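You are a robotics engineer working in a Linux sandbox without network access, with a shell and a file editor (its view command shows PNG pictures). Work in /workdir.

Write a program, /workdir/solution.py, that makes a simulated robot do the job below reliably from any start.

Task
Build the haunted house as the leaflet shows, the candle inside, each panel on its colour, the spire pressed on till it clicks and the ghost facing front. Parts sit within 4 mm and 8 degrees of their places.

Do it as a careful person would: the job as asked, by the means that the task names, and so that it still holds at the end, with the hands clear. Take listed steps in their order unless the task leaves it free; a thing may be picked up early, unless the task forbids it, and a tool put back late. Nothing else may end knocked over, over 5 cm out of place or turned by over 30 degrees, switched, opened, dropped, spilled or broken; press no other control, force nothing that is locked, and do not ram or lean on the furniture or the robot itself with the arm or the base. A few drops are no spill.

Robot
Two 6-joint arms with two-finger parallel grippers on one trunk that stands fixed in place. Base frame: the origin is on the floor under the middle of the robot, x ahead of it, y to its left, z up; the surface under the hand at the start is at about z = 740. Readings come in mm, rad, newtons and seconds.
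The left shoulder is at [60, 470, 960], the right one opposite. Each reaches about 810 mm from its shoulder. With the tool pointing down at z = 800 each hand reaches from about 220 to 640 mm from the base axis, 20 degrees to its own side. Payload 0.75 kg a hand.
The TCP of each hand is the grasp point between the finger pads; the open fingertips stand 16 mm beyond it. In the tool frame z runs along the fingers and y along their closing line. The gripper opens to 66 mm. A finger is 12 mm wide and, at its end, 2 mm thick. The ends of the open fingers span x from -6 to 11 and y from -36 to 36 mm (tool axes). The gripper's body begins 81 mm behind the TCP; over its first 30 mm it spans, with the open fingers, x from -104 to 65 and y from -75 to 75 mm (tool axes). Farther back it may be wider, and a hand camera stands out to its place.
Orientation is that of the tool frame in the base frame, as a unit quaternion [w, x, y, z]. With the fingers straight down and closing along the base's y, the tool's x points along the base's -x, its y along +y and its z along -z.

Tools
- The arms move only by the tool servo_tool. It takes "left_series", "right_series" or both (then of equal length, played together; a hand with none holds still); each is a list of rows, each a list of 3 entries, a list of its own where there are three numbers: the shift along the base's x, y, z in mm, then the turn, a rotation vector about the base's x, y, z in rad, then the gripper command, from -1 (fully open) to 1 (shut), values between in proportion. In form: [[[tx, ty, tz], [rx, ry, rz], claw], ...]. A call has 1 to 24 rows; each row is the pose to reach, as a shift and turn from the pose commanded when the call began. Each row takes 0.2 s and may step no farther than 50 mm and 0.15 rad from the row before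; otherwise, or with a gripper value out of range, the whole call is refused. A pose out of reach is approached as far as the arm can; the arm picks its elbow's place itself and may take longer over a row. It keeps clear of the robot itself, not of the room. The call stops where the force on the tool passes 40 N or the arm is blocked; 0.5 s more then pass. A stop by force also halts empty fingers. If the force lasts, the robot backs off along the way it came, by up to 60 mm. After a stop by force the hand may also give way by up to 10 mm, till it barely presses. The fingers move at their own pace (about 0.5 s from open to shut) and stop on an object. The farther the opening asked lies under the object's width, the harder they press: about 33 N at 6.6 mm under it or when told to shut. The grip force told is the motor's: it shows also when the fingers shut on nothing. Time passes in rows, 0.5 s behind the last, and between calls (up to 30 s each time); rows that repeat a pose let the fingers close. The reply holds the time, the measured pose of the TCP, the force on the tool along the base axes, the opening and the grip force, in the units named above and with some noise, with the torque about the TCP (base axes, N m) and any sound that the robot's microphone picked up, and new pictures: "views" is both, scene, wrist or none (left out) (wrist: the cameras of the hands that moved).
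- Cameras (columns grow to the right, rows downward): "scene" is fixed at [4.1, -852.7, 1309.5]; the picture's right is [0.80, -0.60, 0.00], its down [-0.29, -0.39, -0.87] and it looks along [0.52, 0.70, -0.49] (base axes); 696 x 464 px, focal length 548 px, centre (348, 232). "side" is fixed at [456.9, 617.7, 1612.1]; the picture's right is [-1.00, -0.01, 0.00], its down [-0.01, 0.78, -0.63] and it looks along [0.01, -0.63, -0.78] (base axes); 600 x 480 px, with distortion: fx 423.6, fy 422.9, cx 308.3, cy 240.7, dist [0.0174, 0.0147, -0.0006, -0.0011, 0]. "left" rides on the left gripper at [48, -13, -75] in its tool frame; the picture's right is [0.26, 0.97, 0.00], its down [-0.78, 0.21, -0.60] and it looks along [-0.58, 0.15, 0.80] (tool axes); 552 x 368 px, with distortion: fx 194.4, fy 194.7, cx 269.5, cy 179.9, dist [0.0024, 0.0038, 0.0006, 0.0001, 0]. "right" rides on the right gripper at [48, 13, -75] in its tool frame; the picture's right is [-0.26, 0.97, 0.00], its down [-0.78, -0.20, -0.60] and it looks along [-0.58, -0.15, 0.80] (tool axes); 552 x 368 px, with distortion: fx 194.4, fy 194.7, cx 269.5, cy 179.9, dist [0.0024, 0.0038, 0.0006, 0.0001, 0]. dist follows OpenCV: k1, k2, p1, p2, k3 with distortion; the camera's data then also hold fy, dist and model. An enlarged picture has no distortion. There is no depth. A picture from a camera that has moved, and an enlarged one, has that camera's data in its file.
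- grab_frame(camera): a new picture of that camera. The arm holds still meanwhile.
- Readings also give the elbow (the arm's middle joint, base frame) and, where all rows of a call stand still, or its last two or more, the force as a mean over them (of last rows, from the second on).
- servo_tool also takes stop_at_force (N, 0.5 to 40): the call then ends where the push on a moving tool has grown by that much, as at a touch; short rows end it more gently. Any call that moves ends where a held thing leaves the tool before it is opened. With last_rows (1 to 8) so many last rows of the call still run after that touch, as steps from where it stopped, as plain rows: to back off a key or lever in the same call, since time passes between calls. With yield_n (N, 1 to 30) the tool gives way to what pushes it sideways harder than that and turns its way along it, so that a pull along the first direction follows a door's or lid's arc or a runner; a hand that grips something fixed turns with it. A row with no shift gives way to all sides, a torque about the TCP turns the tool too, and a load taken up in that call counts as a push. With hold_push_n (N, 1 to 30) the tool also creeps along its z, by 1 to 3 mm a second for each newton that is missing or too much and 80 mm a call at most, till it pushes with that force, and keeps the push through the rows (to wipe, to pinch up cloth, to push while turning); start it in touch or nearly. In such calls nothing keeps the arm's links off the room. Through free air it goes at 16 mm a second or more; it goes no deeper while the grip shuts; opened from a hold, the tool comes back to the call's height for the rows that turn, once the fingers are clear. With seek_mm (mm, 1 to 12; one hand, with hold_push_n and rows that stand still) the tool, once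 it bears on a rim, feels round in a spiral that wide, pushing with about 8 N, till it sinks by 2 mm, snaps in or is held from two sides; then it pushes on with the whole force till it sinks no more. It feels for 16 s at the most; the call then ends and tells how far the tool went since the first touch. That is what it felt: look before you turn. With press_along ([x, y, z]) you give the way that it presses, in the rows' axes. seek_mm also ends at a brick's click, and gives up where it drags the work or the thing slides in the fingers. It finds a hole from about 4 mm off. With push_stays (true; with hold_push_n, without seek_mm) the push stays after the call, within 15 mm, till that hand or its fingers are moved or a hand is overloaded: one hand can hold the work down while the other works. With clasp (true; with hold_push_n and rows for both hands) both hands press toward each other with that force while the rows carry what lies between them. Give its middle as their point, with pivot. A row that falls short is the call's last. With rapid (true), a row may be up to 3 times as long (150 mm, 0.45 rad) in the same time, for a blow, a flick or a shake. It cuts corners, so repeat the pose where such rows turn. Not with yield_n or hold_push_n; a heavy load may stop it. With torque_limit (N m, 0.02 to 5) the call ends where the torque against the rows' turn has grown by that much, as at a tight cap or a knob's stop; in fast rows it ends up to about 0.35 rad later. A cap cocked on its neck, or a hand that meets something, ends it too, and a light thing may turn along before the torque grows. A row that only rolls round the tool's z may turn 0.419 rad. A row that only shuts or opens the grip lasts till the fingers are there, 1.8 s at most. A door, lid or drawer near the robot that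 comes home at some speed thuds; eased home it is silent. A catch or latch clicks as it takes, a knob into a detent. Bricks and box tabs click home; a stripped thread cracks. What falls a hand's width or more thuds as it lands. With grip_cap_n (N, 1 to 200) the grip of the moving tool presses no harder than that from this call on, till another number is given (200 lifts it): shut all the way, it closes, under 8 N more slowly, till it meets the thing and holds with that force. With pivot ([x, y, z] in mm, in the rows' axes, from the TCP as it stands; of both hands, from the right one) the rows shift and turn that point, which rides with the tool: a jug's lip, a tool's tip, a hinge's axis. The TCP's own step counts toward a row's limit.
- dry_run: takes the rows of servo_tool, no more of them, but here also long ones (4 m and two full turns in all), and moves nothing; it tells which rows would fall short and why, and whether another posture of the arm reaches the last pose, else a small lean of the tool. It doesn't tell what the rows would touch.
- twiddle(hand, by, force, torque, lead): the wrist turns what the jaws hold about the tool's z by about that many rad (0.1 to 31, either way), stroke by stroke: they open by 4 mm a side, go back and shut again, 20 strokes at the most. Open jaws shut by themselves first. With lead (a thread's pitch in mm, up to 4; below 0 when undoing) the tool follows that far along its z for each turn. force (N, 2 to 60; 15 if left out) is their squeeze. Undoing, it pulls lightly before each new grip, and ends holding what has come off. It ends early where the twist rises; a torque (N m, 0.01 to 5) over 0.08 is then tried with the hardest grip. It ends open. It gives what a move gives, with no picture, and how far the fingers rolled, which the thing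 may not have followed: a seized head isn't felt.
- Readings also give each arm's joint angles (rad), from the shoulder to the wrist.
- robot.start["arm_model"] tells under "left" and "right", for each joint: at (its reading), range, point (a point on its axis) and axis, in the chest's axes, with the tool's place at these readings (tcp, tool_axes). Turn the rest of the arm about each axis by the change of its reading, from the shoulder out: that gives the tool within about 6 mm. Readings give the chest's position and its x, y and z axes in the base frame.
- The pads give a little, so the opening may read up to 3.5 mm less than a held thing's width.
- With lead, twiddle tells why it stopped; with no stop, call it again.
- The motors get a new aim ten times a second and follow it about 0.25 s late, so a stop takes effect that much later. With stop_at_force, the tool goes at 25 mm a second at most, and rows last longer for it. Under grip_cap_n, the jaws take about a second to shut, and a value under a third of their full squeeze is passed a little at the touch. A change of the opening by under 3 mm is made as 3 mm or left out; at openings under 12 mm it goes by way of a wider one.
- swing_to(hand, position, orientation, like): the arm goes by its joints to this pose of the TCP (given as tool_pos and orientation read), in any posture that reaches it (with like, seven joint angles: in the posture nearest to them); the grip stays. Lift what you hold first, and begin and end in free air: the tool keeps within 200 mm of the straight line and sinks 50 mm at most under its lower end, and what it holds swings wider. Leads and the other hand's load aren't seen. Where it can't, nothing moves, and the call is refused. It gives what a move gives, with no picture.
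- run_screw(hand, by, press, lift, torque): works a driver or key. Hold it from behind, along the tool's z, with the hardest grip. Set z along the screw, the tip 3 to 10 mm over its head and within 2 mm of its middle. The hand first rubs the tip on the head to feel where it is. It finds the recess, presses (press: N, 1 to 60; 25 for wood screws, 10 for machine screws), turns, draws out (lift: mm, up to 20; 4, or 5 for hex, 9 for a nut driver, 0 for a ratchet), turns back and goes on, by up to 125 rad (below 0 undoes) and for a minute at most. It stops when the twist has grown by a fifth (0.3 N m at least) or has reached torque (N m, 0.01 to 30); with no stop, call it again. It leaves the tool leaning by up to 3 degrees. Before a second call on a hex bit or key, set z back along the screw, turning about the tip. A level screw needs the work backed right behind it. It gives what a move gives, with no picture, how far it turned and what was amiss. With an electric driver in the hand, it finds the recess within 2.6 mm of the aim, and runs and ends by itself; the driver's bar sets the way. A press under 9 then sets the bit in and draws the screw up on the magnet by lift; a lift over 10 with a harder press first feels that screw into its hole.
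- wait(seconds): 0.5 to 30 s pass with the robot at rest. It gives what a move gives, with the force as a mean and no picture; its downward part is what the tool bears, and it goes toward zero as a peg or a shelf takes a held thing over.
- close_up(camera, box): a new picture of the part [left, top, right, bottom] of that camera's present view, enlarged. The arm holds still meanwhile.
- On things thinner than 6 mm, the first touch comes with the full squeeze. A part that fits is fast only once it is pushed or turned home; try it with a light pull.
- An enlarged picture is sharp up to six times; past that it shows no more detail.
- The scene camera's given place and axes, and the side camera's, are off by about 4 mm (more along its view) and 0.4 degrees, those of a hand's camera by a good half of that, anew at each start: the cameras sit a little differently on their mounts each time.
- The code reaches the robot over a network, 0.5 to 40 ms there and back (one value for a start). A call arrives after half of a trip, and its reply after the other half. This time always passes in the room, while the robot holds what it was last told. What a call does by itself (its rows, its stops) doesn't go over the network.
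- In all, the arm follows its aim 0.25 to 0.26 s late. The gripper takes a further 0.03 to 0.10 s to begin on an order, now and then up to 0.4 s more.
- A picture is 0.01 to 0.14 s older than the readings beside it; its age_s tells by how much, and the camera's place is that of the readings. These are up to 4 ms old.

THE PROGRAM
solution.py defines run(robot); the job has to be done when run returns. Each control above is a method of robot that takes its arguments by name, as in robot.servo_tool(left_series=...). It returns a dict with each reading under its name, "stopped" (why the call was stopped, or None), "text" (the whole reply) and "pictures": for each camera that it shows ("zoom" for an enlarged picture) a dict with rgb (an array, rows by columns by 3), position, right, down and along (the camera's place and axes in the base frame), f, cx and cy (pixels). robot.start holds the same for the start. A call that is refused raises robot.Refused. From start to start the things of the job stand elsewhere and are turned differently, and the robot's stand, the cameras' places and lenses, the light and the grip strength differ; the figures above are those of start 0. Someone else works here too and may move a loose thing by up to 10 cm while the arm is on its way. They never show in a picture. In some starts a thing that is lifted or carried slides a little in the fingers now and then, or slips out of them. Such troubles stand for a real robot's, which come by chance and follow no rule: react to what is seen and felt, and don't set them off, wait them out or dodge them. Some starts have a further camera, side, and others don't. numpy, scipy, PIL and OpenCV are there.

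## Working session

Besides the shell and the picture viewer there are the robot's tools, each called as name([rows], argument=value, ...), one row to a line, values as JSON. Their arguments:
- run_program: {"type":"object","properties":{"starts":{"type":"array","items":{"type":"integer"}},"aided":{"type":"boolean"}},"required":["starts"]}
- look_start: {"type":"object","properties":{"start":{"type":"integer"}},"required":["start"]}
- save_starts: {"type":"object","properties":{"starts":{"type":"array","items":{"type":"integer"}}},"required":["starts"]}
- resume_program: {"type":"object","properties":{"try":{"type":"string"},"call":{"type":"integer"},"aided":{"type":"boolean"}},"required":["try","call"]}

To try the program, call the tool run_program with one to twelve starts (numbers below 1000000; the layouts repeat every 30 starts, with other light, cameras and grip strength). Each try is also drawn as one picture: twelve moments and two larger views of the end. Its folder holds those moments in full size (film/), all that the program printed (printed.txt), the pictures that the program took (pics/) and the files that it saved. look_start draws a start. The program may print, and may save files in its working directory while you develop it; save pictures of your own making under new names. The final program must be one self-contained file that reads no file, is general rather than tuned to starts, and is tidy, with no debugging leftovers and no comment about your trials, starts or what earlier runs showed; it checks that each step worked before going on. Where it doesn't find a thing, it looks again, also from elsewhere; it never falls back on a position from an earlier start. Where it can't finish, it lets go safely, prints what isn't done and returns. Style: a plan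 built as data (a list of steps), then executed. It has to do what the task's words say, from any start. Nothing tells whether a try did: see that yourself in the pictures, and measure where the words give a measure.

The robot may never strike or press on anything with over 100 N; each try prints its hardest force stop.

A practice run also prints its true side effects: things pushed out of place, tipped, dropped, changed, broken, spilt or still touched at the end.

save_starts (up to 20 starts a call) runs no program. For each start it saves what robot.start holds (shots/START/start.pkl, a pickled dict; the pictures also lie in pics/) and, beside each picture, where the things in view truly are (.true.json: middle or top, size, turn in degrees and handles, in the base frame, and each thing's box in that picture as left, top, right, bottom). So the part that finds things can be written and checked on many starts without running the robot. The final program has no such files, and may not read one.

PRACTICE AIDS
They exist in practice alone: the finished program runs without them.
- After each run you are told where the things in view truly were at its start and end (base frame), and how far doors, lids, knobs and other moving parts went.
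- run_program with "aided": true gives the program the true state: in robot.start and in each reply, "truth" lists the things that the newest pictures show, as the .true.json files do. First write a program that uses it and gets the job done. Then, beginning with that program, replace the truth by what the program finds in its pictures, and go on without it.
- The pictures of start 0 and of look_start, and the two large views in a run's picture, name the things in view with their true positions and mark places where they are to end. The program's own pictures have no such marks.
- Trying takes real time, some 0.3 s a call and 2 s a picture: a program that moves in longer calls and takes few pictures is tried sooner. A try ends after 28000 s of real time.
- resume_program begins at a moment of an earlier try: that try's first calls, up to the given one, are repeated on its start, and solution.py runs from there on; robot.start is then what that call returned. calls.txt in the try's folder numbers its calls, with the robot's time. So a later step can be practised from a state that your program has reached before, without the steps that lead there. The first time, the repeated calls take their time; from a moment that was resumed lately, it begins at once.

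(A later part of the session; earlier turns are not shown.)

```bash
cd /workdir && cat src/a_math.py src/b_models.py
```

```text
"""Builds the haunted house kit with two soft arms and their hand cameras.

Every thing is modelled as convex solids. Their outlines are fitted to the hand cameras' pictures,
and one Kalman filter holds the things' poses together with the arms' calibration. The job itself
is the list PLAN at the end of this file. Lengths are in mm, angles in rad unless named degrees.
"""
import functools
import heapq
import itertools
from dataclasses import dataclass

import cv2
import numpy as np
from scipy.spatial import ConvexHull
from scipy.spatial.transform import Rotation

DEG = np.pi / 180
UP = np.array([0.0, 0.0, 1.0])


class Trouble(Exception):
    """A step did not work out."""


class Stuck(Exception):
    """The job cannot go on."""


class NoWay(Trouble):
    """No hand can take a thing to where it is wanted."""


class Lost(Trouble):
    """A thing is not where it is believed to be."""

    def __init__(self, thing):
        super().__init__(f'the {thing.name} is not where it was')
        self.thing = thing


# ---------------------------------------------------------------- poses

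def rot_x(a):
    c, s = np.cos(a), np.sin(a)
    return np.array([[1, 0, 0], [0, c, -s], [0, s, c]])


def rot_y(a):
    c, s = np.cos(a), np.sin(a)
    return np.array([[c, 0, s], [0, 1, 0], [-s, 0, c]])


def rot_z(a):
    c, s = np.cos(a), np.sin(a)
    return np.array([[c, -s, 0], [s, c, 0], [0, 0, 1]])


def rotation(vector):
    return cv2.Rodrigues(np.asarray(vector, float))[0]


def rotvec(R):
    return Rotation.from_matrix(R).as_rotvec()


def pose(p=(0, 0, 0), R=np.eye(3)):
    T = np.eye(4)
    T[:3, :3], T[:3, 3] = R, p
    return T


def flat_pose(x, y, z, yaw=0.0):
    return pose((x, y, z), rot_z(yaw))


def flat_poses(places, yaws):
    T = np.tile(np.eye(4), (len(places), 1, 1))
    T[:, :3, 3] = places
    T[:, 0, 0] = T[:, 1, 1] = np.cos(yaws)
    T[:, 1, 0], T[:, 0, 1] = np.sin(yaws), -np.sin(yaws)
    return T


def inverse(T):
    return pose(-T[:3, :3].T @ T[:3, 3], T[:3, :3].T)


def apply(T, points):
    return np.asarray(points) @ T[:3, :3].T + T[:3, 3]


def raised(T, height):
    return pose(height * UP) @ T


def yaw_of(T):
    return np.arctan2(T[1, 0], T[0, 0])


def from_twist(x):
    return pose(x[:3], rotation(x[3:]))


def to_twist(T):
    return np.r_[T[:3, 3], rotvec(T[:3, :3])]


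def gap(A, B):
    """The shift and the turn from pose A to pose B, in the axes they are given in."""
    return np.r_[B[:3, 3] - A[:3, 3], rotvec(B[:3, :3] @ A[:3, :3].T)]


def between(A, B, share):
    x = gap(A, B) * share
    return pose(A[:3, 3] + x[:3], rotation(x[3:]) @ A[:3, :3])


def adjoint(T):
    """Maps a twist in the frame T to the frame that T is given in."""
    A = np.zeros((6, 6))
    A[:3, :3] = A[3:, 3:] = T[:3, :3]
    A[:3, 3:] = np.cross(T[:3, 3], T[:3, :3].T).T
    return A


def unit(v):
    return v / (np.linalg.norm(v, axis=-1, keepdims=True) + 1e-12)


def norm(v):
    return float(np.linalg.norm(v))


def spread(shift, lift, tilt, turn):
    """Standard deviations of a pose: sideways and upward in mm, tilt and turn in degrees."""
    return np.array([shift, shift, lift, tilt * DEG, tilt * DEG, turn * DEG])


def tool_axes(heading, tilt):
    """The tool pointing down, then tilted so that its fingers lean towards the heading."""
    return rot_z(heading) @ rot_y(np.pi - tilt)


# ---------------------------------------------------------------- solids

BLACK_LEVEL = 14.0


def log_colour(rgb):
    return np.log(np.asarray(rgb, float) + BLACK_LEVEL)


class Solid:
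    """A convex piece of a thing, with its colour; without one it only hides and obstructs."""

    def __init__(self, points, colour=None, sharp=True):
        points = np.asarray(points, float)
        hull = ConvexHull(points)
        faces = hull.equations
        self.planes = faces[np.unique(faces.round(5), axis=0, return_index=True)[1]]
        self.corners = points[hull.vertices]
        self.middle, self.half = (self.corners.min(0) + self.corners.max(0)) / 2, np.ptp(self.corners, axis=0) / 2
        self.radius = np.linalg.norm(self.corners - self.middle, axis=1).max()
        self.colour = None if colour is None else log_colour(colour)
        self.sharp = sharp
        ends, normals = [], []
        for i, triangle in enumerate(hull.simplices):
            for k, j in enumerate(hull.neighbors[i]):
                if j > i and faces[i, :3] @ faces[j, :3] < 0.99999:
                    a, b = points[np.delete(triangle, k)]
                    marks = np.linspace(a, b, int(norm(b - a) / 15) + 2)
                    ends += zip(marks, marks[1:])
                    normals += [faces[[i, j], :3]] * (len(marks) - 1)
        self.ends, self.normals = np.array(ends), np.array(normals)
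        self.triangles, self.triangle_normals = points[hull.simplices], faces[:, :3]

    def distance(self, points):
        """How far the points lie outside at the least; negative inside."""
        return (points @ self.planes[:, :3].T + self.planes[:, 3]).max(-1)

    def ridges(self, spacing):
        """The corners, and points along the sharp edges."""
        sharp = (self.normals[:, 0] * self.normals[:, 1]).sum(1) < 0.85
        return np.concatenate([self.corners] + [np.linspace(a, b, int(norm(b - a) / spacing) + 2) for a, b in self.ends[sharp]])

    def hit(self, eye, rays):
        """The distance along each ray to this solid (inf for a miss), and the normal there."""
        slope = rays @ self.planes[:, :3].T
        reach = -(self.planes[:, :3] @ eye + self.planes[:, 3]) / np.where(slope == 0, 1e-12, slope)
        entries = np.where(slope < 0, reach, -np.inf)
        enter, leave = entries.max(1), np.where(slope >= 0, reach, np.inf).min(1)
        return (np.where((enter < leave) & (leave > 0), np.maximum(enter, 0), np.inf),
                self.planes[entries.argmax(1), :3])


def block(size, z0, z1, colour=None, at=(0, 0), sharp=True):
    return loft([(z0, *size), (z1, *size)], colour, at, sharp)


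def loft(sections, colour=None, at=(0, 0), sharp=True):
    """The hull of rectangles (z, length, width)."""
    return Solid([(at[0] + i * a / 2, at[1] + j * b / 2, z)
                  for z, a, b in sections for i in (-1, 1) for j in (-1, 1)], colour, sharp)


def lathe(rings, colour=None, at=(0, 0), squash=1.0, sides=24, sharp=True):
    """The hull of circles (z, radius)."""
    turns = np.arange(sides) * 2 * np.pi / sides
    grow = 2 / (1 + np.cos(np.pi / sides))
    return Solid([(at[0] + r * grow * np.cos(t), at[1] + squash * r * grow * np.sin(t), z)
                  for z, r in rings for t in turns], colour, sharp)


def slab(outline, thickness, colour=None, y=0.0, sharp=True):
    """An upright board with this outline (x, z)."""
    return Solid([(x, y + j * thickness / 2, z) for x, z in outline for j in (-1, 1)], colour, sharp)


def skin(solids, spacing):
    """Points spread over the outside of the solids, with their normals and their solids' numbers."""
    points, normals, owners = [], [], []
    random = np.random.default_rng(0)
    for k, solid in enumerate(solids):
        a, b, c = solid.triangles.transpose(1, 0, 2)
        area = np.linalg.norm(np.cross(b - a, c - a), axis=1) / 2
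        count = max(4, int(area.sum() / spacing ** 2))
        pick = np.searchsorted(area.cumsum(), (np.arange(count) + 0.5) / count * area.sum())
        weights = random.dirichlet(np.ones(3), count)
        p, n = np.einsum('ij,ijk->ik', weights, solid.triangles[pick]), solid.triangle_normals[pick]
        outside = np.ones(count, bool)
        for other in solids:
            if other is not solid:
                outside &= other.distance(p + 0.01 * n) > 0
        points.append(p[outside])
        normals.append(n[outside])
        owners.append(np.full(outside.sum(), k))
    return np.concatenate(points), np.concatenate(normals), np.concatenate(owners)


# ---------------------------------------------------------------- the kit

TABLE_Z, BOARD_Z, LAWN_Z = 740.0, 760.0, 772.0
TABLE = (185, 176, 145)
LAWN, HOLE, STONE, WOOD = (112, 121, 82), (32, 33, 23), (192, 185, 162), (192, 161, 110)
ORANGE, GREEN, YELLOW, PURPLE = (232, 133, 48), (125, 185, 78), (238, 203, 55), (155, 106, 175)
BLACK, SLATE, BARK, WHITE = (62, 59, 55), (86, 79, 86), (106, 82, 64), (215, 210, 190)
GOLD, RIND, WAX, FLAME = (223, 174, 70), (235, 115, 42), (226, 220, 189), (255, 205, 90)


@dataclass(eq=False)
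class Model:
    """A thing's shape, with z up from the plane that it sits on when it is in its place."""
    solids: list
    turns: int = 1          # in how many turns about z it looks the same; 0 if it is round
    entry: float = 0.0      # how far it goes down from the first touch until it sits
    grasps: list = ()       # more of them follow from its turns
    leans: tuple = (0,)     # by how many degrees about its x it is tipped when it rests on a flat top
    stands: bool = False    # whether it can be set down on the way
    bother: float = 3.5     # what it costs to change hands or grasps on the way
    snap: float = 0.0       # how much of its way down it has to be pressed

    def __post_init__(self):
        self.corners = np.concatenate([solid.corners for solid in self.solids])
        self.low, self.high = self.corners.min(0), self.corners.max(0)
        self.middle = (self.low + self.high) / 2
        self.radius = np.linalg.norm(self.corners - self.middle, axis=1).max()

    def cloud(self):
        cloud = np.concatenate([skin(self.solids, 7)[0]] + [solid.ridges(3.5) for solid in self.solids])
        return cloud[np.unique(np.round(cloud / 3), axis=0, return_index=True)[1]]

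    def rests(self):
        """Its poses at rest on the plane z = 0, with its middle over the origin."""
        turned = [pose(R=rot_x(lean * DEG)) @ pose(-self.middle) for lean in self.leans]
        return [raised(T, -apply(T, self.corners)[:, 2].min()) for T in turned]

    def alike(self, T, if_round=18):
        """The poses in which it looks as it does in this one."""
        count = self.turns or if_round
        return np.array([T @ flat_pose(0, 0, 0, 2 * np.pi * k / count) for k in range(count)])


@dataclass(eq=False)
class Grasp:
    pose: np.ndarray        # of the tool, in the thing's frame
    width: float
    cost: float


def grasps(spots, width, tilts=range(-70, 71, 10), headings=(0,), cost=0.0, short=0.0):
    """Grasps with the pads on these spots (x, z), or some mm short; the fingers close level and across the heading."""
    found = []
    for (x, z), heading, tilt in itertools.product(spots, headings, tilts):
        R = tool_axes(heading * DEG, tilt * DEG)
        found.append(Grasp(pose(np.array([x, 0, z]) - R @ (PAD + short * UP), R), width, cost + 0.3 * (tilt < -5)))
    return found


PAD = np.array([2.5, 0.0, 7.0])


def tenon(length, width, depth, colour, chamfer=2.0):
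    return loft([(-depth, length - 2 * chamfer, width - 2 * chamfer), (3 - depth, length, width), (0, length, width)], colour)


def holes(size, places, z=0.0):
    return [block(size, z - 1, z + 0.02, HOLE, at) for at in places]


def base_model():
    solids = [block((280, 220), -32, 0, LAWN), lathe([(-1, 19.8), (0.02, 19.8)], (57, 61, 42), (0, 40), sides=32),
              lathe([(0, 3), (7, 3), (11, 1.5)], (173, 150, 100), (-50, -56), sides=12, sharp=False)]
    solids += holes((12.8, 12.8), [(-50, -10), (50, -10), (-50, 90), (50, 90), (106, -25.6)])
    solids += holes((20.8, 6.8), [(-108, 40)]) + holes((56.8, 6.8), [(-85, -95), (85, -95)])
    solids += [block((76, 10), -1, 0.3, ORANGE, (0, -10)), block((76, 10), -1, 0.3, GREEN, (0, 90)),
               block((10, 76), -1, 0.3, YELLOW, (-50, 40)), block((10, 76), -1, 0.3, PURPLE, (50, 40))]
    solids += [lathe([(-1, 11), (0.3, 11)], STONE, at, squash=8.5 / 11)
               for at in ((3, -34.5), (-3, -55.5), (3, -76.5), (-3, -97.5))]
    return Model(solids)


def candle_model():
    return Model([lathe([(0, 17), (2, 19), (34.5, 19), (36, 17.5)], WAX, sides=32),
                  lathe([(36, 2.1), (42, 4.2), (50, 2.4), (55, 0.4)], FLAME, sides=12)],
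                 0, 14, grasps([(0, 28)], 38), stands=True)


def post_model():
    return Model([block((20, 20), 0, 100, BLACK), tenon(12, 12, 13, BLACK),
                  lathe([(100, 4), (106, 4), (113, 1.9)], BLACK, sides=16)],
                 4, 13, grasps([(0, 76)], 20) + grasps([(0, 88)], 20, cost=0.6)
                 + grasps([(0, 55)], 20, (-70, -55, -40, 40, 55, 70), cost=0.6, short=5), (0, 90), bother=6)


def panel_model(colour):
    return Model([loft([(0, 85, 2), (3, 89, 4), (99, 89, 4)], colour)],
                 2, 100, grasps([(0, 83)], 4) + grasps([(-16, 85), (16, 85)], 4, cost=0.2) + grasps([(-35, 85), (35, 85)], 4, cost=1), bother=8)


def ceiling_model():
    solids = [block((130, 130), 0, 6, WOOD), loft([(6, 16, 16), (63, 16, 16), (69, 10.2, 10.2)], WOOD),
              lathe([(69, 3.9), (83, 3.9), (88, 2)], WOOD, sides=16)]
    solids += [lathe([(5, 5), (6.02, 5)], (95, 80, 60), (x, y), sides=16) for x in (-50, 50) for y in (-50, 50)]
    return Model(solids, 4, 13, grasps([(0, 42)], 16), bother=15)


def roof_model():
    return Model([loft([(0, 148, 148), (46, 32, 32)], SLATE), block((32, 32), 46, 70, BLACK)] + holes((16.8, 16.8), [(0, 0)], 70),
                 4, 82, grasps([(0, 59)], 32), bother=15)


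def spire_model():
    return Model([lathe([(0, 11.7), (14.5, 12), (18, 9.5), (22.5, 3.7)], GOLD), lathe([(22.5, 3.7), (40, 1.2)], GOLD, sides=12)],
                 0, 13, grasps([(0, 15.5)], 24), stands=True, snap=4)


def pumpkin_model():
    body = [(0, 12), (1.5, 15), (7, 18.7), (13, 20.3), (20, 20.3), (27, 18.7), (31.5, 15), (33, 11)]
    return Model([lathe(body, RIND), lathe([(33, 2.9), (40, 2)], (60, 65, 35), sides=8)],
                 0, 12, grasps([(0, 17)], 41) + grasps([(0, 19)], 41, cost=2, short=7), stands=True)


FACE = np.array([(-4.5, -13.5, 39.3), (4.5, -13.5, 39.3), (0, -14.4, 29.2)])


def ghost_model(faced):
    """With its face, its wavy hem and its square foot, or round while it is not known where the face is."""
    solids = [lathe([(12, 15.2), (35, 14), (42, 13.2), (48, 11.2), (52.5, 6.6), (54.3, 2.5)], WHITE)]
    if faced:
        fold = np.r_[lathe([(0, 16.1), (14, 15)]).corners, [(17.9, 0, 0), (-17.9, 0, 0)]]
        solids += [Solid(fold @ rot_z(k * np.pi / 4), WHITE) for k in range(4)] + [block((12, 12), -12, 0, WHITE, sharp=False)]
        solids += [Solid(apply(pose(at, rot_x(np.pi / 2)), lathe([(-0.4, r), (0.4, r)], sides=12).corners), HOLE)
                   for at, r in zip(FACE, (1.9, 1.9, 2.3))]
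    else:
        solids += [lathe([(0, 17), (14, 15)], WHITE, sharp=False), lathe([(-12, 5), (0, 7)], WHITE, sides=12, sharp=False)]
    headings = range(0, 360, 15) if faced else (0,)
    return Model(solids, int(faced), 12, grasps([(0, 30)], 28, range(-105, 106, 15), headings, short=3), (0, 97), stands=True, bother=5)


def tree_model():
    outlines = [[(-15.8, 0), (15.8, 0), (7, 20.5), (-7, 20.5)], [(-7, 20.5), (7, 20.5), (4.3, 80), (-4.3, 80)],
                [(-4.3, 80), (4.3, 80), (0, 115)]]
    for branch in ([(5.9, 44.5), (18.6, 52), (26.7, 71.5), (5.4, 55)], [(4.8, 69.5), (14.5, 76.5), (20.3, 96), (4.3, 80)]):
        outlines += [branch, [(-x, z) for x, z in branch]]
    return Model([slab(outline, 6, BARK) for outline in outlines] + [tenon(20, 6, 13, BARK, 1.5)], 2, 13,
                 grasps([(0, 52), (0, 75)], 6) + grasps([(-11, 84), (11, 84)], 6, cost=0.5)
                 + grasps([(0, 30)], 6, (-60, -50, -40, 40, 50, 60, 70), cost=0.3))


def fence_model():
    solids = [block((80, 6), 0, 4.5, WHITE), block((80, 6), 20.5, 25.5, WHITE), tenon(56, 6, 13, WHITE, 1.5)]
    solids += [loft([(0, 8.2, 5.8), (33.7, 8.2, 5.8), (40, 0.4, 5.8)], WHITE, (x, 0)) for x in (np.arange(6) - 2.5) * 14.05]
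    return Model(solids, 2, 13, grasps([(0, 23)], 6) + grasps([(-28, 23), (28, 23)], 6, cost=0.4))


def post_rack_model():
    return Model([block((230, 120), -20, 0, WOOD, (0, -35))] + holes((12.8, 12.8), [(x, 0) for x in (-87, -29, 29, 87)] + [(57, -67)]))


def panel_rack_model():
    return Model([block((248, 190), -20, 0, WOOD)] + holes((89.8, 4.8), [(-62, y) for y in (-72, -24, 24, 72)])
                 + holes((56.8, 6.8), [(62, -72), (62, 0)]) + holes((20.8, 6.8), [(62, 72)]))


def kit():
    post, fence = post_model(), fence_model()
    return {'base': base_model(), 'post rack': post_rack_model(), 'panel rack': panel_rack_model(),
            'post 1': post, 'post 2': post, 'post 3': post, 'post 4': post, 'fence 1': fence, 'fence 2': fence,
            'yellow panel': panel_model(YELLOW), 'green panel': panel_model(GREEN),
            'orange panel': panel_model(ORANGE), 'purple panel': panel_model(PURPLE),
            'roof': roof_model(), 'ceiling': ceiling_model(), 'tree': tree_model(), 'spire': spire_model(),
            'pumpkin': pumpkin_model(), 'candle': candle_model(), 'ghost': ghost_model(False)}


RACKED = {
    'post rack': {**{f'post {k + 1}': (58 * k - 87, 0, 0) for k in range(4)}, 'spire': (-56, -68, 0)},
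    'panel rack': {'purple panel': (-62, -72, -14), 'green panel': (-62, -24, -14), 'orange panel': (-62, 24, -14),
                   'yellow panel': (-62, 72, -14), 'fence 1': (62, -72, 0), 'fence 2': (62, 0, 0), 'tree': (62, 72, 0)}}
SPARE_HOLE = (57, -67, 0)


@functools.lru_cache(None)
def fingers_model(opening):
    sections = ((17, (-3, 8.5), 2), (-42, (-25, 30), 22), (-77, (-20, 24), 25))
    return Model([Solid([(x, side * (opening / 2 + y), z) for z, xs, thickness in sections for x in xs for y in (0, thickness)])
                  for side in (-1, 1)])


@functools.lru_cache(None)
def hand_model(opening):
    boxes = [((-23, 16), (-76, 76), (-77, -96)), ((38, 66), (-26, 26), (-64, -91)),
             ((-105, -25), (-24, 24), (-93, -136)), ((-33, 33), (-33, 33), (-96, -230))]
    return Model(fingers_model(opening).solids + [Solid(list(itertools.product(*box))) for box in boxes])


FOREARM = Model([block((60, 60), 0, 300)])
```

```bash
cd /workdir && cat src/c_world.py
```

```text
# ---------------------------------------------------------------- what is known

class Belief:
    """One Kalman filter over the errors of all arms and things."""

    def __init__(self):
        self.cover = np.zeros((0, 0))
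        self.members = []

    def enrol(self, member, deviations):
        n, k = len(self.cover), len(deviations)
        self.cover = np.pad(self.cover, (0, k))
        member.span = np.arange(n, n + k)
        self.members.append(member)
        self.loosen(member.span, np.diag(np.square(deviations)))

    def fade(self, span, keep):
        self.cover[span, :] *= keep
        self.cover[:, span] *= keep

    def transform(self, span, A):
        self.cover[span, :] = A @ self.cover[span, :]
        self.cover[:, span] = self.cover[:, span] @ A.T

    def loosen(self, span, cover):
        self.cover[np.ix_(span, span)] += cover

    def correct(self, H, measured, information, noise):
        """Takes in a measured twist H x, known with this information and this further noise."""
        S = H @ self.cover @ H.T + noise
        weight = np.linalg.solve(np.eye(6) + information @ S, information)
        lever = self.cover @ H.T
        step = lever @ weight @ measured
        self.cover = self.cover - lever @ weight @ lever.T
        self.cover = (self.cover + self.cover.T) / 2 + np.diag((0.03 * step) ** 2)
        for member in self.members:
            member.absorb(step[member.span])


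class Thing:
    """A rigid thing, posed relative to its holder: the room (None), another thing or an arm."""

    def __init__(self, belief, name, model):
        self.belief, self.name, self.model = belief, name, model
        self.holder, self.local, self.placed = None, np.eye(4), False
        self.home, self.missed, self.fast = None, False, False
        belief.enrol(self, np.zeros(6))

    @property
    def pose(self):
        return self.local if self.holder is None else self.holder.pose @ self.local

    @property
    def found(self):
        return self.placed and (not isinstance(self.holder, Thing) or self.holder.found)

    def put(self, holder, local, deviations):
        self.holder, self.local, self.placed = holder, local, True
        self.belief.fade(self.span, 0)
        self.loosen(deviations)

    def loosen(self, deviations):
        """Adds doubt about its pose, given in its holder's axes; in a hand it turns about the pads."""
        A = adjoint(inverse(self.local) @ pose(PAD if isinstance(self.holder, Arm) else self.local[:3, 3]))
        self.belief.loosen(self.span, A @ np.diag(np.square(deviations)) @ A.T)

    def hand_to(self, holder, deviations):
        self.put(holder, self.pose if holder is None else inverse(holder.pose) @ self.pose, deviations)

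    def count_as(self, T):
        """Takes the one of its alike poses that is nearest to T for its pose."""
        turn = min(self.model.alike(np.eye(4)), key=lambda turn: norm(gap(self.pose @ turn, T)[3:]))
        self.local = self.local @ turn
        self.belief.transform(self.span, adjoint(inverse(turn)))

    def absorb(self, step):
        self.local = self.local @ from_twist(step)

    def jacobian(self):
        """How the filter's errors move this thing, as twists in the base frame."""
        J = np.zeros((6, len(self.belief.cover))) if self.holder is None else self.holder.jacobian()
        J[:, self.span] = adjoint(self.pose)
        return J


# ---------------------------------------------------------------- the arms

class Chain:
    """An arm's nominal kinematics: waist, shoulder, elbow, forearm roll, wrist pitch and roll."""

    def __init__(self, model, chest):
        real = [0, 1, 3, 4, 5, 6]
        points, at = np.array(model['point']), np.array(model['at'])[real]
        self.limits = np.array(model['range'])[real]
        self.shoulder = points[1] + chest
        self.sign = np.sign(model['axis'][0][2])
        self.upper = (rot_z(self.sign * at[0]) @ rot_y(at[1])).T @ (points[3] - points[1]) * [1, 0, 1]
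        self.lean = np.arctan2(self.upper[0], self.upper[2])
        self.fore = norm(points[5] - points[3])
        self.hand = norm(np.array(model['tcp']) - points[5])

    def links(self, q):
        """The tool's pose, a point on each joint's axis with the axis, and the forearm's pose."""
        s = self.sign
        A = rot_z(s * q[0])
        elbow = self.shoulder + A @ rot_y(q[1]) @ self.upper
        B = A @ rot_y(q[1] + q[2])
        wrist = elbow + B[:, 2] * self.fore
        C = B @ rot_z(s * q[3])
        R = C @ rot_y(q[4]) @ rot_z(s * q[5])
        return (pose(wrist + R[:, 2] * self.hand, R),
                np.array([self.shoulder, self.shoulder, elbow, wrist, wrist, wrist]),
                np.array([s * UP, A[:, 1], A[:, 1], s * B[:, 2], C[:, 1], s * R[:, 2]]), pose(elbow, C))

    def forward(self, q):
        return self.links(q)[0]

    def jacobian(self, q, point):
        """The shift of a point that rides with the tool, and the tool's turn, for each joint."""
        _, pivots, axes, _ = self.links(q)
        return np.c_[np.cross(axes, point - pivots), axes].T

    def angles(self, T):
        """The joint angles for tool poses, with the elbow up and the wrist bent forward."""
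        w = T[..., :3, 3] - T[..., :3, 2] * self.hand - self.shoulder
        upper, s = norm(self.upper), self.sign
        bend = np.arccos(np.clip(((w * w).sum(-1) - upper ** 2 - self.fore ** 2) / (2 * upper * self.fore), -1, 1))
        heading = np.arctan2(w[..., 1], w[..., 0])
        pitch = (np.arctan2(np.hypot(w[..., 0], w[..., 1]), w[..., 2])
                 - np.arctan2(self.fore * np.sin(bend), upper + self.fore * np.cos(bend)))
        ch, sh, cp, sp = (f(a)[..., None] for a in (heading, pitch + bend) for f in (np.cos, np.sin))
        ahead = ch * T[..., 0, :3] + sh * T[..., 1, :3]
        x, y, z = cp * ahead - sp * T[..., 2, :3], ch * T[..., 1, :3] - sh * T[..., 0, :3], sp * ahead + cp * T[..., 2, :3]
        return np.stack([s * heading, pitch - self.lean, bend + self.lean, s * np.arctan2(y[..., 2], x[..., 2]),
                         np.arccos(np.clip(z[..., 2], -1, 1)), s * np.arctan2(z[..., 1], -z[..., 0])], -1)

    def strain(self, q):
        """How awkward postures are: stretched, near a singular wrist or twisted; inf beyond the limits."""
        bend, pitch = q[..., 2] - self.lean, q[..., 4]
        allowed = ((q > self.limits[:, 0] + 0.1) & (q < self.limits[:, 1] - [0.1, 0.06, 0.1, 0.1, 0.1, 0.1])).all(-1)
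        allowed &= (bend > 0.2) & (pitch > 0.22) & (pitch < 1.85 + 0.4 * np.cos(q[..., 5]))
        cost = (np.maximum(0.8 - bend, 0) / 0.3) ** 2 + (np.maximum(0.7 - pitch, 0) / 0.3) ** 2
        return np.where(allowed, cost + 0.08 * q[..., 3] ** 2 + 0.04 * q[..., 5] ** 2, np.inf)

    def within(self, q):
        """The nearest posture that is not stretched, singular or at a limit."""
        low, high = self.limits.T + [[0.08], [-0.05]]
        low[2], low[4], high[4] = self.lean + 0.15, 0.2, 1.9 + 0.4 * np.cos(q[5])
        return np.clip(q, low, high)

    def weight(self, q):
        """Roughly the torque of the arm's own weight on each joint, in N m."""
        T, pivots, axes, _ = self.links(q)
        shoulder, elbow, wrist = pivots[1:4]
        masses = [(0.8, shoulder + 0.7 * (elbow - shoulder), 2), (0.73, elbow + 0.63 * (wrist - elbow), 4),
                  (0.9, apply(T, (-5, 0, -120)), 6)]
        torque = np.zeros(6)
        for mass, centre, joints in masses:
            arm = centre - pivots[:joints]
            torque[:joints] += 9.81e-3 * mass * (arm[:, 0] * axes[:joints, 1] - arm[:, 1] * axes[:joints, 0])
        return torque


class Arm:
    """One arm: its readings, what it truly does, and moves that make up for its joints' friction."""

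    ZERO, SAG, SLACK, STAND, MOUNT = (slice(k, k + 6) for k in range(0, 30, 6))
    SLACK_SIZE = np.array([1.2, 0.8, 0.8, 1.5, 1.5, 2.0]) * 1e-3
    STIFFNESS = np.array([210.0, 220.0, 300.0, 68.0, 70.0, 25.0])

    def __init__(self, robot, belief, side):
        self.robot, self.belief, self.side = robot, belief, side
        start = robot.start
        model = start['arm_model'][side]
        self.chain = Chain(model, np.array(start['chest position']))
        self.flank = np.sign(self.chain.shoulder[1])
        self.errors = np.zeros(30)
        belief.enrol(self, np.r_[np.array([1.2, 0.6, 0.6, 3, 3, 3]) * DEG, 0, 5e-4, 1e-3, 5e-3, 5e-3, 5e-3,
                                 self.SLACK_SIZE, spread(4, 3, 0.3, 0), spread(1.8, 1.8, 0.25, 0.25)])
        self.lens = start['pictures'][side]
        self.read(start)
        self.q = np.array(model['at'])[[0, 1, 3, 4, 5, 6]]
        self.mount = inverse(self.chain.forward(self.q)) @ camera_pose(self.lens)
        self.command = self.chain.forward(self.q)
        self.in_step = False
        self.claw, self.held, self.held_width, self.stopped, self.clicked = -1.0, None, 0.0, None, False
        self.balance = np.zeros(3)

    # what it truly does

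    def read(self, reply):
        side = self.side
        self.opening, self.grip_force = reply[side + '_opening'], reply[side + '_grip_force']
        self.force = np.array(reply.get(side + '_mean force', reply[side + '_ft_force']))
        self.q = np.array(reply[side + '_joint angles'])[[0, 1, 3, 4, 5, 6]]
        self.refine(pose(reply[side + '_tool_pos'],
                         Rotation.from_quat(np.roll(reply[side + '_orientation'], -1)).as_matrix()), 1e-3)

    def refine(self, T, angle_noise):
        """Sharpens the rounded joint readings by the tool pose that was read with them."""
        scale = np.r_[[1 / 0.1] * 3, [1 / angle_noise] * 3]
        J = self.chain.jacobian(self.q, T[:3, 3]) * scale[:, None]
        miss = gap(self.chain.forward(self.q), T) * scale
        self.q = self.q + np.linalg.solve(J.T @ J + np.eye(6) / 1e-3 ** 2, J.T @ miss)

    def true_angles(self, q):
        e = self.errors
        return q + e[self.ZERO] + e[self.SLACK] + e[self.SAG] * self.chain.weight(q)

    def stand(self):
        return pose(self.chain.shoulder) @ from_twist(self.errors[self.STAND]) @ pose(-self.chain.shoulder)

    def pose_at(self, q):
        return self.stand() @ self.chain.forward(self.true_angles(q))

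    @property
    def pose(self):
        return self.pose_at(self.q)

    def body(self, q, opening=None):
        """The posed models of the hand and the forearm at these readings."""
        hand, _, _, forearm = self.chain.links(self.true_angles(q))
        stand = self.stand()
        return [(stand @ hand, hand_model(round(self.opening if opening is None else opening))), (stand @ forearm, FOREARM)]

    @property
    def eye(self):
        """The camera's true pose in the tool frame."""
        return self.mount @ from_twist(self.errors[self.MOUNT])

    def absorb(self, step):
        self.errors += step

    def jacobian(self, of_camera=False):
        J = np.zeros((6, len(self.belief.cover)))
        joints = self.chain.jacobian(self.true_angles(self.q), np.zeros(3))
        J[:, self.span] = np.c_[joints, joints * self.chain.weight(self.q), joints, adjoint(pose(self.chain.shoulder)),
                                adjoint(self.pose @ self.eye) * of_camera]
        return J

    def posture(self, T):
        """The readings at which the tool truly has this pose."""
        angles = self.chain.angles(inverse(self.stand()) @ T)
        return 2 * angles - self.true_angles(angles)

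    def postures(self, poses):
        """Roughly the readings for many tool poses."""
        return self.chain.angles(inverse(self.stand()) @ poses) - self.errors[self.ZERO]

    def strain(self, poses):
        return self.chain.strain(self.postures(poses))

    def forearm_at(self, T):
        return self.chain.links(self.chain.angles(T))[3], FOREARM

    # moving

    def band(self, q):
        """How far each joint reads off its command while it rises (row 0) and falls (row 1)."""
        w = self.chain.weight(q)
        return 1e-3 * np.array([[-2.5, -3.2 + 1.1 * w[1], -0.5, -3 + 8 * w[3], -4.7 + 8 * w[4], -3],
                                [2.5, 5.7 + 4.9 * w[1], 13.5, 2.3 + 8 * w[3], 3.4 + 8 * w[4], 2.6]])

    def lag(self):
        """How far each joint reads off its command now."""
        J = self.chain.jacobian(self.q, self.command[:3, 3])
        scale = np.r_[1, 1, 1, 200, 200, 200]
        lag = np.zeros(6)
        for _ in range(3):
            miss = gap(self.command, self.chain.forward(self.q - lag)) * scale
            lag += np.linalg.solve((J.T * scale ** 2) @ J + 25 * np.eye(6), (J.T * scale) @ miss)
        return lag

    def moved(self, reply):
        before = self.q
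        self.read(reply)
        keep = np.exp(-np.abs(self.q - before).max() / 0.15) * 0.9
        span = self.span[self.SLACK]
        self.errors[self.SLACK] *= keep
        self.belief.fade(span, keep)
        self.belief.loosen(span, np.diag(self.SLACK_SIZE ** 2 * (1 - keep ** 2)))
        self.stopped = reply['stopped']
        self.clicked |= any(sound in reply['text'] for sound in ('snap', 'click'))
        if self.stopped:
            self.command, self.in_step = self.chain.forward(self.q), False
        if self.held and self.opening < self.held_width - 2.2:
            thing, self.held = self.held, None
            thing.hand_to(None, np.zeros(6))
            thing.placed = False
            raise Trouble(f'the {thing.name} slipped out')

    def get_in_step(self):
        """Rows count from the commanded pose, which a stop leaves unknown; a swing on the spot sets it anew."""
        T = self.chain.forward(self.q - self.band(self.q).mean(0))
        try:
            reply = self.robot.swing_to(hand=self.side, position=T[:3, 3].tolist(), like=np.insert(self.q, 2, 0).tolist(),
                                        orientation=np.roll(Rotation.from_matrix(T[:3, :3]).as_quat(), 1).tolist())
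        except self.robot.Refused:
            return
        self.command, self.in_step = T, True
        self.moved(reply)

    def play(self, commands, claws=None, **options):
        """Sends commanded tool poses as rows; False if the robot stopped them."""
        claws = [self.claw] * len(commands) if claws is None else claws
        rows, last = [], self.command
        for T, claw in zip(commands, claws):
            x = gap(last, T)
            parts = int(max(norm(x[:3]) / 48, norm(x[3:]) / 0.14)) + 1
            rows += [(between(last, T, (k + 1) / parts), claw) for k in range(parts)]
            last = T
        for first in range(0, len(rows), 20):
            series = [[*np.reshape(gap(self.command, T), (2, 3)).tolist(), float(claw)] for T, claw in rows[first:first + 20]]
            reply = self.robot.servo_tool(**{self.side + '_series': series}, **options)
            self.command, self.claw = rows[first:first + 20][-1]
            self.moved(reply)
            if self.stopped:
                return False
        return True

    def follow(self, path, free=True, push=np.zeros(3), rest=1):
        """Leads the joints through these readings, each one ahead by its friction and by a push."""
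        lag = self.lag()
        if not self.in_step:
            band = self.band(self.q)
            lag = np.clip(lag, band[0], band[1]) if free else lag
            self.command = self.chain.forward(self.q - lag)
        path = np.array([self.q] + list(path))
        ways, commands = np.zeros(6), []
        for k in range(1, len(path)):
            ahead = path[min(k + 2, len(path) - 1)] - path[k - 1]
            ways = np.where(np.abs(ahead) > 6e-4, np.sign(ahead), ways)
            band = self.band(path[k])
            wanted = np.where(ways > 0, band[0], np.where(ways < 0, band[1], np.clip(lag, band[0], band[1])))
            if k == 1 and np.abs(wanted - lag).max() > 8e-3:
                commands.append(self.chain.forward(path[0] - lag - 0.9 * (wanted - lag)))
            lag = wanted
            give = self.chain.jacobian(path[k], self.chain.forward(path[k])[:3, 3])[:3].T @ push / 1e3 / self.STIFFNESS
            commands.append(self.chain.forward(path[k] - lag + give))
        done = self.play(commands + commands[-1:] * rest)
        if free and np.abs(self.q - path[-1]).max() > 0.03:
            self.in_step = False
        return done

    def line(self, goal, step, start=None):
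        """Readings along the straight line to a true pose, or None where it can't be followed."""
        q = self.q if start is None else start
        origin = self.pose_at(q)
        x = gap(origin, goal)
        count = int(max(norm(x[:3]), norm(x[3:]) * 250) / step) + 1
        path = []
        for k in range(count):
            last, q = q, self.posture(between(origin, goal, (k + 1) / count))
            if q[2] < self.chain.lean + 0.05 or np.abs(q - last).max() > 0.5:
                return None
            path.append(q)
        return path

    def glide(self, goal, step=12.0, **options):
        path = self.line(goal, step)
        if path is None:
            raise Trouble(f'the {self.side} arm cannot follow its line')
        return self.follow(path, **options)

    def fingers(self, opening, rows=2):
        claw = float(np.clip(1 - opening / 33, -1, 1))
        self.play([self.command] * rows, [claw] * rows)
```

```bash
cd /workdir && cat src/d_see.py src/e_scene.py
```

```text
# ---------------------------------------------------------------- seeing

def camera_pose(picture):
    u, _, v = np.linalg.svd(np.c_[picture['right'], picture['down'], picture['along']])
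    return pose(picture['position'], u @ v)


def sample(image, pixels):
    shape = pixels.shape[:-1]
    flat = pixels.reshape(-1, 2).astype(np.float32)
    flat = np.pad(flat, ((0, -len(flat) % 1024), (0, 0))).reshape(-1, 1024, 2)
    values = cv2.remap(image, flat, None, cv2.INTER_LINEAR, borderMode=cv2.BORDER_REPLICATE)
    return values.reshape(flat.shape[0] * 1024, -1)[:int(np.prod(shape))].reshape(*shape, -1)


def thinned(chosen, most):
    """The numbers of the chosen ones; evenly spread where they are too many."""
    numbers = np.flatnonzero(chosen)
    return numbers[np.linspace(0, len(numbers) - 1, min(most, len(numbers))).astype(int)]


def cast(eye, rays, scenery):
    """For each ray the distance to what it meets first, that solid, its owner and its colour."""
    depth = np.where(rays[:, 2] < -0.05, (TABLE_Z - eye[2]) / np.minimum(rays[:, 2], -0.05), 1e4)
    solids, owners = np.zeros(len(rays), np.int64), np.zeros(len(rays), np.int64)
    colours = np.tile(log_colour(TABLE), (len(rays), 1))
    for owner, T, model in scenery:
        origin, local = (eye - T[:3, 3]) @ T[:3, :3], rays @ T[:3, :3]
        for solid in model.solids if aimed_at(model, origin, local).any() else ():
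            near = np.flatnonzero(aimed_at(solid, origin, local))
            if len(near):
                reach, normals = solid.hit(origin, local[near])
                first = reach < depth[near]
                at = near[first]
                depth[at], solids[at], owners[at] = reach[first], id(solid), id(owner)
                colours[at] = np.nan if solid.colour is None else solid.colour + shade(normals[first] @ T[2, :3])[:, None]
    return depth, solids, owners, colours


def aimed_at(body, origin, rays):
    """Which rays pass through the ball round a solid or a model."""
    to_middle = body.middle - origin
    tangent = to_middle @ to_middle - body.radius ** 2
    return rays @ to_middle > (np.sqrt(tangent) if tangent > 0 else -np.inf)


def shade(normal_z):
    return np.log(0.72 + 0.28 * normal_z)


class Picture:
    """An enlarged picture of a hand camera; it holds while that arm stays where it is."""

    def __init__(self, arm, data):
        self.arm, self.rgb = arm, data['rgb']
        self.f, self.centre = data['f'], np.array([data['cx'], data['cy']]) - 0.5
        self.size = np.array(self.rgb.shape[1::-1])
        self.plain = self.rgb.astype(np.float32)
        self.log = np.log(cv2.GaussianBlur(self.plain, (0, 0), 0.6) + BLACK_LEVEL)
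        self.soft = cv2.blur(self.log, (5, 5))
        arm.refine(camera_pose(data) @ inverse(arm.mount), 1e-4)

    @property
    def pose(self):
        return self.arm.pose @ self.arm.eye

    def pixels(self, seen):
        """Where points, given in the camera's frame, lie in the picture."""
        return self.centre + self.f * seen[..., :2] / np.maximum(seen[..., 2:], 1.0)

    def holds(self, pixels, margin=2):
        return ((pixels > margin) & (pixels < self.size - 1 - margin)).all(-1)

    def rays(self, pixels):
        return unit(np.c_[(pixels - self.centre) / self.f, np.ones(len(pixels))])

    def outline(self, parts, T, scenery, spacing=4.0, most=700):
        """Points on the edges that should show of these parts, which are posed in the frame T."""
        view = inverse(self.pose) @ T
        ends, ids = [], []
        for local, model in parts:
            eye = inverse(view @ local)[:3, 3]
            for solid in model.solids:
                if solid.sharp:
                    facing = np.einsum('ijk,ik->ij', solid.normals, unit(eye - solid.ends[:, 0]))
                    rim = (facing[:, 0] > 0) != (facing[:, 1] > 0)
                    crease = (facing.min(1) > 0.05) & (np.abs(np.diff(solid.normals @ (T @ local)[2, :3])[:, 0]) > 0.8)
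                    ends.append(apply(local, solid.ends[rim | crease]))
                    ids += [id(solid)] * len(ends[-1])
        ends, ids = np.concatenate(ends), np.array(ids)
        drawn = np.clip(self.pixels(apply(view, ends)), -self.size, 2 * self.size)
        lengths = np.linalg.norm(drawn[:, 1] - drawn[:, 0], axis=1)
        marks = np.arange(spacing / 2, lengths.sum(), spacing)
        which = np.searchsorted(lengths.cumsum(), marks)
        share = ((lengths.cumsum()[which] - marks) / lengths[which])[:, None]
        edges = Edges(ends[which, 0] * share + ends[which, 1] * (1 - share), unit(ends[which, 1] - ends[which, 0]), ids[which])
        pixels, _, seen = edges.drawn(self, view)
        edges = edges.only(thinned(self.holds(pixels, 4) & (seen[:, 2] > 15), 2 * most))
        if not len(edges):
            return edges
        pixels, normals, seen = edges.drawn(self, view)
        probes = (pixels + np.array([-0.3, 0.3, -2.0, 2.0])[:, None, None] * normals).reshape(-1, 2)
        scenery = scenery(T) + [(parts, T @ local, model) for local, model in parts]
        met = cast(self.pose[:3, 3], self.rays(probes) @ self.pose[:3, :3].T, scenery)
        depth, solids, owners, colours = (a.reshape(4, len(pixels), *a.shape[1:]) for a in met)
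        ground = self.pose[:3, 3] + self.rays(pixels) @ self.pose[:3, :3].T * depth[2:, :, None]
        unknown = (solids[2:] == 0) & ((np.abs(ground[..., 0] - 460) > 190) | (np.abs(ground[..., 1]) > 600))
        beyond = sample(self.soft, pixels + np.array([-6.0, 6.0])[:, None, None] * normals) - self.arm.balance
        for k in (0, 2):
            colours[k:k + 2] = np.where((unknown & (solids[k:k + 2] == 0))[..., None], beyond, colours[k:k + 2])
        reach = np.linalg.norm(seen, axis=1)
        in_view = (solids[:2] == edges.solids).any(0) & (depth[:2].min(0) > reach - 3 - reach / self.f * 6)
        in_view &= (depth[2:] > reach - 3 - reach / self.f * 25).all(0) | (owners[2:] == id(parts)).all(0)
        edges.steps = colours[3] - colours[2]
        with np.errstate(invalid='ignore'):
            steady = np.abs(edges.steps - (colours[1] - colours[0])).max(1) < 0.45
            plain = (np.linalg.norm(edges.steps, axis=1) > 0.12) | (edges.steps.std(1) > 0.02)
            return edges.only(thinned(in_view & steady & plain, most))

    def strength(self, edges, before, after):
        """How well the colour steps from before to after agree with those that the edges should show."""
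        expected = edges.steps[:, None]
        step = after - before
        light, expected_light = step.mean(-1), expected.mean(-1)
        tint = expected - expected_light[..., None]
        tint_size = np.linalg.norm(tint, axis=-1)
        by_tint = (step * tint).sum(-1) / np.maximum(tint_size, 0.08)
        sure = np.clip(np.abs(expected_light) / 0.35 - 0.6, 0, 1)
        by_light = sure * light * np.sign(expected_light) + (1 - sure) * 0.4 * np.abs(light)
        return (2 * by_tint + by_light) / (2 * tint_size + np.abs(expected_light) + 0.15)

    def responses(self, edges, view, reach, stride):
        """The edges' strength at steps along their normals."""
        pixels, normals, _ = edges.drawn(self, view)
        count = int(np.ceil(reach / stride))
        half = max(1, int(round(1.0 / stride)))
        steps = np.arange(-count - half, count + half + 1) * stride
        spots = pixels[:, None] + steps[None, :, None] * normals[:, None]
        along = normals[:, None, ::-1] * [1, -1]
        profile = sum(sample(self.log, spots + k * along) for k in (-1.3, 0, 1.3)) / 3
        response = self.strength(edges, profile[:, :-2 * half], profile[:, 2 * half:])
        return steps[half:-half], response * self.holds(spots[:, half:-half], 1)

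    def crossing(self, edges, view, near):
        """Where, close to these offsets along the normals, the colour is halfway between both sides."""
        pixels, normals, _ = edges.drawn(self, view)
        steps = np.arange(-4, 5) * 0.5
        spots = pixels[:, None] + (near[:, None] + steps)[..., None] * normals[:, None]
        along = normals[:, None, ::-1] * [1, -1]
        profile = sum(sample(self.plain, spots + k * along) for k in (-1.3, 0, 1.3)) / 3
        change = profile[:, -1] - profile[:, 0]
        slope = np.maximum((np.diff(profile, axis=1) * change[:, None]).sum(-1), 0) ** 2 + 1e-9
        return near + (slope * (steps[1:] - 0.25)).sum(1) / slope.sum(1)

    def fit(self, parts, T, cover, scenery):
        """Fits the parts as one body, from pose T with this covariance in that frame; scenery(T) tells what else is there."""
        camera = inverse(self.pose)
        edges = self.outline(parts, T, scenery)
        if len(edges) < 12:
            return Fit(T)
        J = edges.gradient(self, camera @ T)
        doubt = np.sqrt(np.einsum('ij,jk,ik->i', J, cover, J))
        reach = float(np.clip(3 * np.percentile(doubt, 80), 4, 90))
        x, prior = self.vote(edges, camera @ T, cover, reach), np.linalg.inv(cover + 1e-10 * np.eye(6))
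        for turn, width in enumerate([min(max(reach / 4, 3), 10), min(max(reach / 8, 2.5), 5), 2.5, 2, 2]):
            if turn in (0, 3) and np.abs(J @ x).max() > 1.5:
                edges = self.outline(parts, T @ from_twist(x), scenery)
                if len(edges) < 12:
                    return Fit(T)
            view = camera @ T @ from_twist(x)
            J = edges.gradient(self, view)
            steps, response = self.responses(edges, view, width + 1, 0.5)
            peaks = (response[:, 1:-1] >= response[:, :-2]) & (response[:, 1:-1] > response[:, 2:])
            rating = np.minimum(response[:, 1:-1], 0.7) * peaks * np.exp(-0.5 * (steps[1:-1] / width) ** 2)
            best = rating.argmax(1)
            power = (response[:, 1:-1] * peaks)[np.arange(len(edges)), best]
            offsets, sure = self.crossing(edges, view, steps[best + 1]), np.clip(power / 0.15 - 0.6, 0, 1)
            step = np.zeros(6)
            for _ in range(4):
                miss = offsets - J @ step
                weights = sure / (1 + (miss / (0.45 * width)) ** 2) ** 2
                information = (J.T * weights) @ J / EDGE_NOISE ** 2
                step = np.linalg.solve(information + prior, (J.T * weights) @ offsets / EDGE_NOISE ** 2 - prior @ x)
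            x = to_twist(from_twist(x) @ from_twist(step))
        good = (sure > 0.4) & (np.abs(miss) < 1.3)
        measured = x + np.linalg.lstsq(information, prior @ x, rcond=1e-9)[0]
        contrast = np.minimum((edges.steps ** 2).sum(1), 0.3) * (edges.steps.std(1) > 1e-6)
        share = np.average(good, weights=contrast + 0.01)
        return Fit(T @ from_twist(x), measured, information, share, int(good.sum()), float(x @ prior @ x), edges, good)

    def vote(self, edges, view, cover, reach):
        """The twist, among those that the covariance allows, that lays most edges on the picture's."""
        J = edges.gradient(self, view)
        few = thinned(np.ones(len(edges)), 220)
        stride = max(1.0, reach / 30)
        steps, response = self.responses(edges.only(few), view, reach * 1.3, stride)
        response = np.clip(response, -0.15, 0.45).astype(np.float32)
        values, vectors = np.linalg.eigh(cover)
        root = vectors * np.sqrt(np.maximum(values, 0))
        lever = J[few] @ root
        random = np.random.default_rng(1)
        guesses = np.zeros((1, 6))
        for blur, size in ((reach / 8, 1.2), (reach / 14, 0.45), (reach / 28, 0.2), (0, 0.07)):
            table = cv2.dilate(response, np.ones((1, 2 * int(blur / stride) + 1), np.uint8))
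            trials = np.r_[guesses, np.repeat(guesses, 2400 // len(guesses), 0) + size * random.normal(size=(2400, 6))]
            at = np.rint((trials @ lever.T - steps[0]) / stride).astype(int).clip(0, len(steps) - 1)
            scores = table[np.arange(len(few)), at].mean(1) - 0.002 * (trials ** 2).sum(1)
            guesses = trials[np.argsort(-scores)[:24]]
        return root @ guesses[0]


EDGE_NOISE = 1.5


@dataclass
class Edges:
    points: np.ndarray
    directions: np.ndarray
    solids: np.ndarray
    steps: np.ndarray = None    # the change of colour across each one

    def __len__(self):
        return len(self.points)

    def only(self, which):
        return Edges(*(None if a is None else a[which] for a in vars(self).values()))

    def drawn(self, picture, view):
        """Their pixels, their normals in the picture and their places in the camera's frame."""
        seen = apply(view, self.points)
        pixels = picture.pixels(seen)
        along = unit(picture.pixels(seen + 0.1 * self.directions @ view[:3, :3].T) - pixels)
        return pixels, along[:, ::-1] * [-1, 1], seen

    def gradient(self, picture, view):
        """How a twist of the thing moves each edge along its normal, in pixels."""
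        _, normals, seen = self.drawn(picture, view)
        g = picture.f / seen[:, 2:] * np.c_[normals, -(normals * seen[:, :2]).sum(1) / seen[:, 2]] @ view[:3, :3]
        return np.c_[g, np.cross(self.points, g)]


@dataclass
class Fit:
    pose: np.ndarray
    twist: np.ndarray = None
    information: np.ndarray = None
    share: float = 0.0
    count: int = 0
    surprise: float = 0.0
    edges: Edges = None
    good: np.ndarray = None

    @property
    def sound(self):
        return self.share >= 0.55 and self.count >= 20


# ---------------------------------------------------------------- the scene

class Space:
    """Obstacles: some posed models, a floor, the robot's stand and the leaflet leaning back behind the things."""

    def __init__(self, posed, floor=TABLE_Z, back=np.inf):
        self.points = np.concatenate([np.zeros((0, 3))] + [apply(T, model.cloud) for T, model in posed]).T
        self.broad = [(inverse(T), solid) for T, model in posed for solid in model.solids if solid.radius > 60]
        self.floor, self.back = floor, back

    def leeway(self, poses, model):
        """How far a model in these poses keeps from the floor, the leaflet and the robot's stand and shoulders."""
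        x, y, z = (poses[..., k, :3] @ model.corners.T + poses[..., k, 3:] for k in range(3))
        rooms = [z - self.floor, self.back - x + 0.52 * (z - TABLE_Z), np.maximum(x - 180, z - 865),
                 np.maximum(np.hypot(x - 60, np.abs(y) - 470) - 85, z - 1005), x - 60 + 1000 * (model is FOREARM)]
        return np.min(rooms, axis=0).min(-1)

    def clearance(self, body, enough=15.0):
        """How far these posed models keep from the obstacles; at most enough."""
        least = enough
        for T, model in body:
            corners = apply(T, model.corners)
            low, high = corners.min(0), corners.max(0)
            least = min(least, self.leeway(T, model))
            near = ((self.points > low[:, None] - least) & (self.points < high[:, None] + least)).all(0)
            if near.any():
                near = T[:3, :3].T @ (self.points[:, near] - T[:3, 3:])
                for solid in model.solids:
                    close = (np.abs(near - solid.middle[:, None]) < solid.half[:, None] + least).all(0)
                    if close.any():
                        least = min(least, solid.distance(near[:, close].T).min())
                for view, solid in self.broad:
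                    least = min(least, solid.distance(apply(view, corners)).min())
            if least < 0:
                break
        return least


TABLE_X, TABLE_Y = (185, 740), (-680, 680)
FIT_NOISE = spread(0.15, 0.15, 0.06, 0.06)
IN_RACK = spread(0.7, 0.4, 2.2, 2)


class Scene:
    """The arms and the things, and looking at them."""

    def __init__(self, robot):
        self.robot, self.belief = robot, Belief()
        self.arms = [Arm(robot, self.belief, side) for side in ('left', 'right')]
        self.things = {name: Thing(self.belief, name, model) for name, model in kit().items()}
        self.floor, self.front, self.back = TABLE_Z + 145, TABLE_X[0], np.inf
        for rack, parts in RACKED.items():
            for name, place in parts.items():
                self.things[name].put(self.things[rack], pose(place), IN_RACK)

    def other(self, arm):
        return self.arms[arm is self.arms[0]]

    def present(self, but=()):
        return [thing for thing in self.things.values() if thing.found and thing not in but]

    def family(self, thing):
        """The thing and all that rides on it."""
        children = [child for child in self.things.values() if child.placed and child.holder is thing]
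        return [thing] + [member for child in children for member in self.family(child)]

    def parts(self, thing):
        """The models of a thing's family, posed in its frame."""
        frame = inverse(thing.pose)
        return [(frame @ member.pose, member.model) for member in self.family(thing)]

    def space(self, but=(), more=()):
        """The obstacles that stand still."""
        standing = [(thing.pose, thing.model) for thing in self.present(but) if thing.holder not in self.arms]
        return Space(standing + list(more), self.floor, self.back)

    def scenery(self, viewer, but=()):
        other = self.other(viewer)
        return ([(thing, thing.pose, thing.model) for thing in self.present(but)] + [(other, *limb) for limb in other.body(other.q)]
                + [(viewer, viewer.pose, fingers_model(round(viewer.opening)))])

    def picture(self, arm, points=None):
        """A picture of this hand's camera, enlarged on these points up to some three pixels a millimetre."""
        lens = arm.lens
        size = np.array(lens['rgb'].shape[1::-1])
        low, high = np.zeros(2), size
        if points is not None:
            seen = apply(inverse(arm.pose @ arm.eye), points)
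            pixels = np.clip([lens['cx'], lens['cy']] + lens['f'] * seen[:, :2] / np.maximum(seen[:, 2:], 5), 0, size)
            least = max(1 / 6, lens['f'] / max(seen[:, 2].mean(), 5) / 3)
            extent = size * min(max(((np.ptp(pixels, axis=0) + 16) / size).max(), least), 1)
            low = np.clip((pixels.min(0) + pixels.max(0) - extent) / 2, 0, size - extent)
            high = low + extent
        box = [int(round(v)) for v in (*low, *high)]
        return Picture(arm, self.robot.close_up(camera=arm.side, box=box)['pictures']['zoom'])

    def relation(self, picture, thing):
        """How the filter's errors move the thing against the camera, in its own frame."""
        return adjoint(inverse(thing.pose)) @ (thing.jacobian() - picture.arm.jacobian(of_camera=True))

    def fit(self, picture, thing, laden=False):
        """Fits a thing, alone or with all that rides on it, within what is believed."""
        H, parts, others = self.relation(picture, thing), self.parts(thing), self.scenery(picture.arm, self.family(thing))
        cover, count = H @ self.belief.cover @ H.T + np.diag(4 * FIT_NOISE ** 2), len(parts) if laden else 1
        return picture.fit(parts[:count], thing.pose, cover, lambda T: others + [(None, T @ local, model) for local, model in parts[count:]])

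    def take(self, picture, thing, fit):
        """Takes a fit into the filter. A model's size is a little off, which tells most along the view."""
        points = fit.edges.points[fit.good]
        middle, size = points.mean(0), max(4 * points.std(0).max(), 10)
        ray = middle - (inverse(thing.pose) @ picture.pose)[:3, 3]
        noise = np.diag(FIT_NOISE ** 2 + np.r_[0, 0, 0, [(0.4 / size) ** 2] * 3])
        noise[:3, :3] += np.outer(ray, ray) * (0.3 / size) ** 2
        shift = adjoint(pose(middle))
        self.belief.correct(self.relation(picture, thing), fit.twist, fit.information,
                            shift @ noise @ shift.T * (1 + 10 * max(0.95 - fit.share, 0)) ** 2)

    def measure(self, picture, thing, strict=False):
        """Fits a thing in a picture and, if it fits where it is believed to be, takes the result in."""
        fit = self.fit(picture, thing)
        if fit.sound and fit.surprise < 30 and fit.share > 0.8 * strict:
            self.take(picture, thing, fit)
            return True
        return False
```

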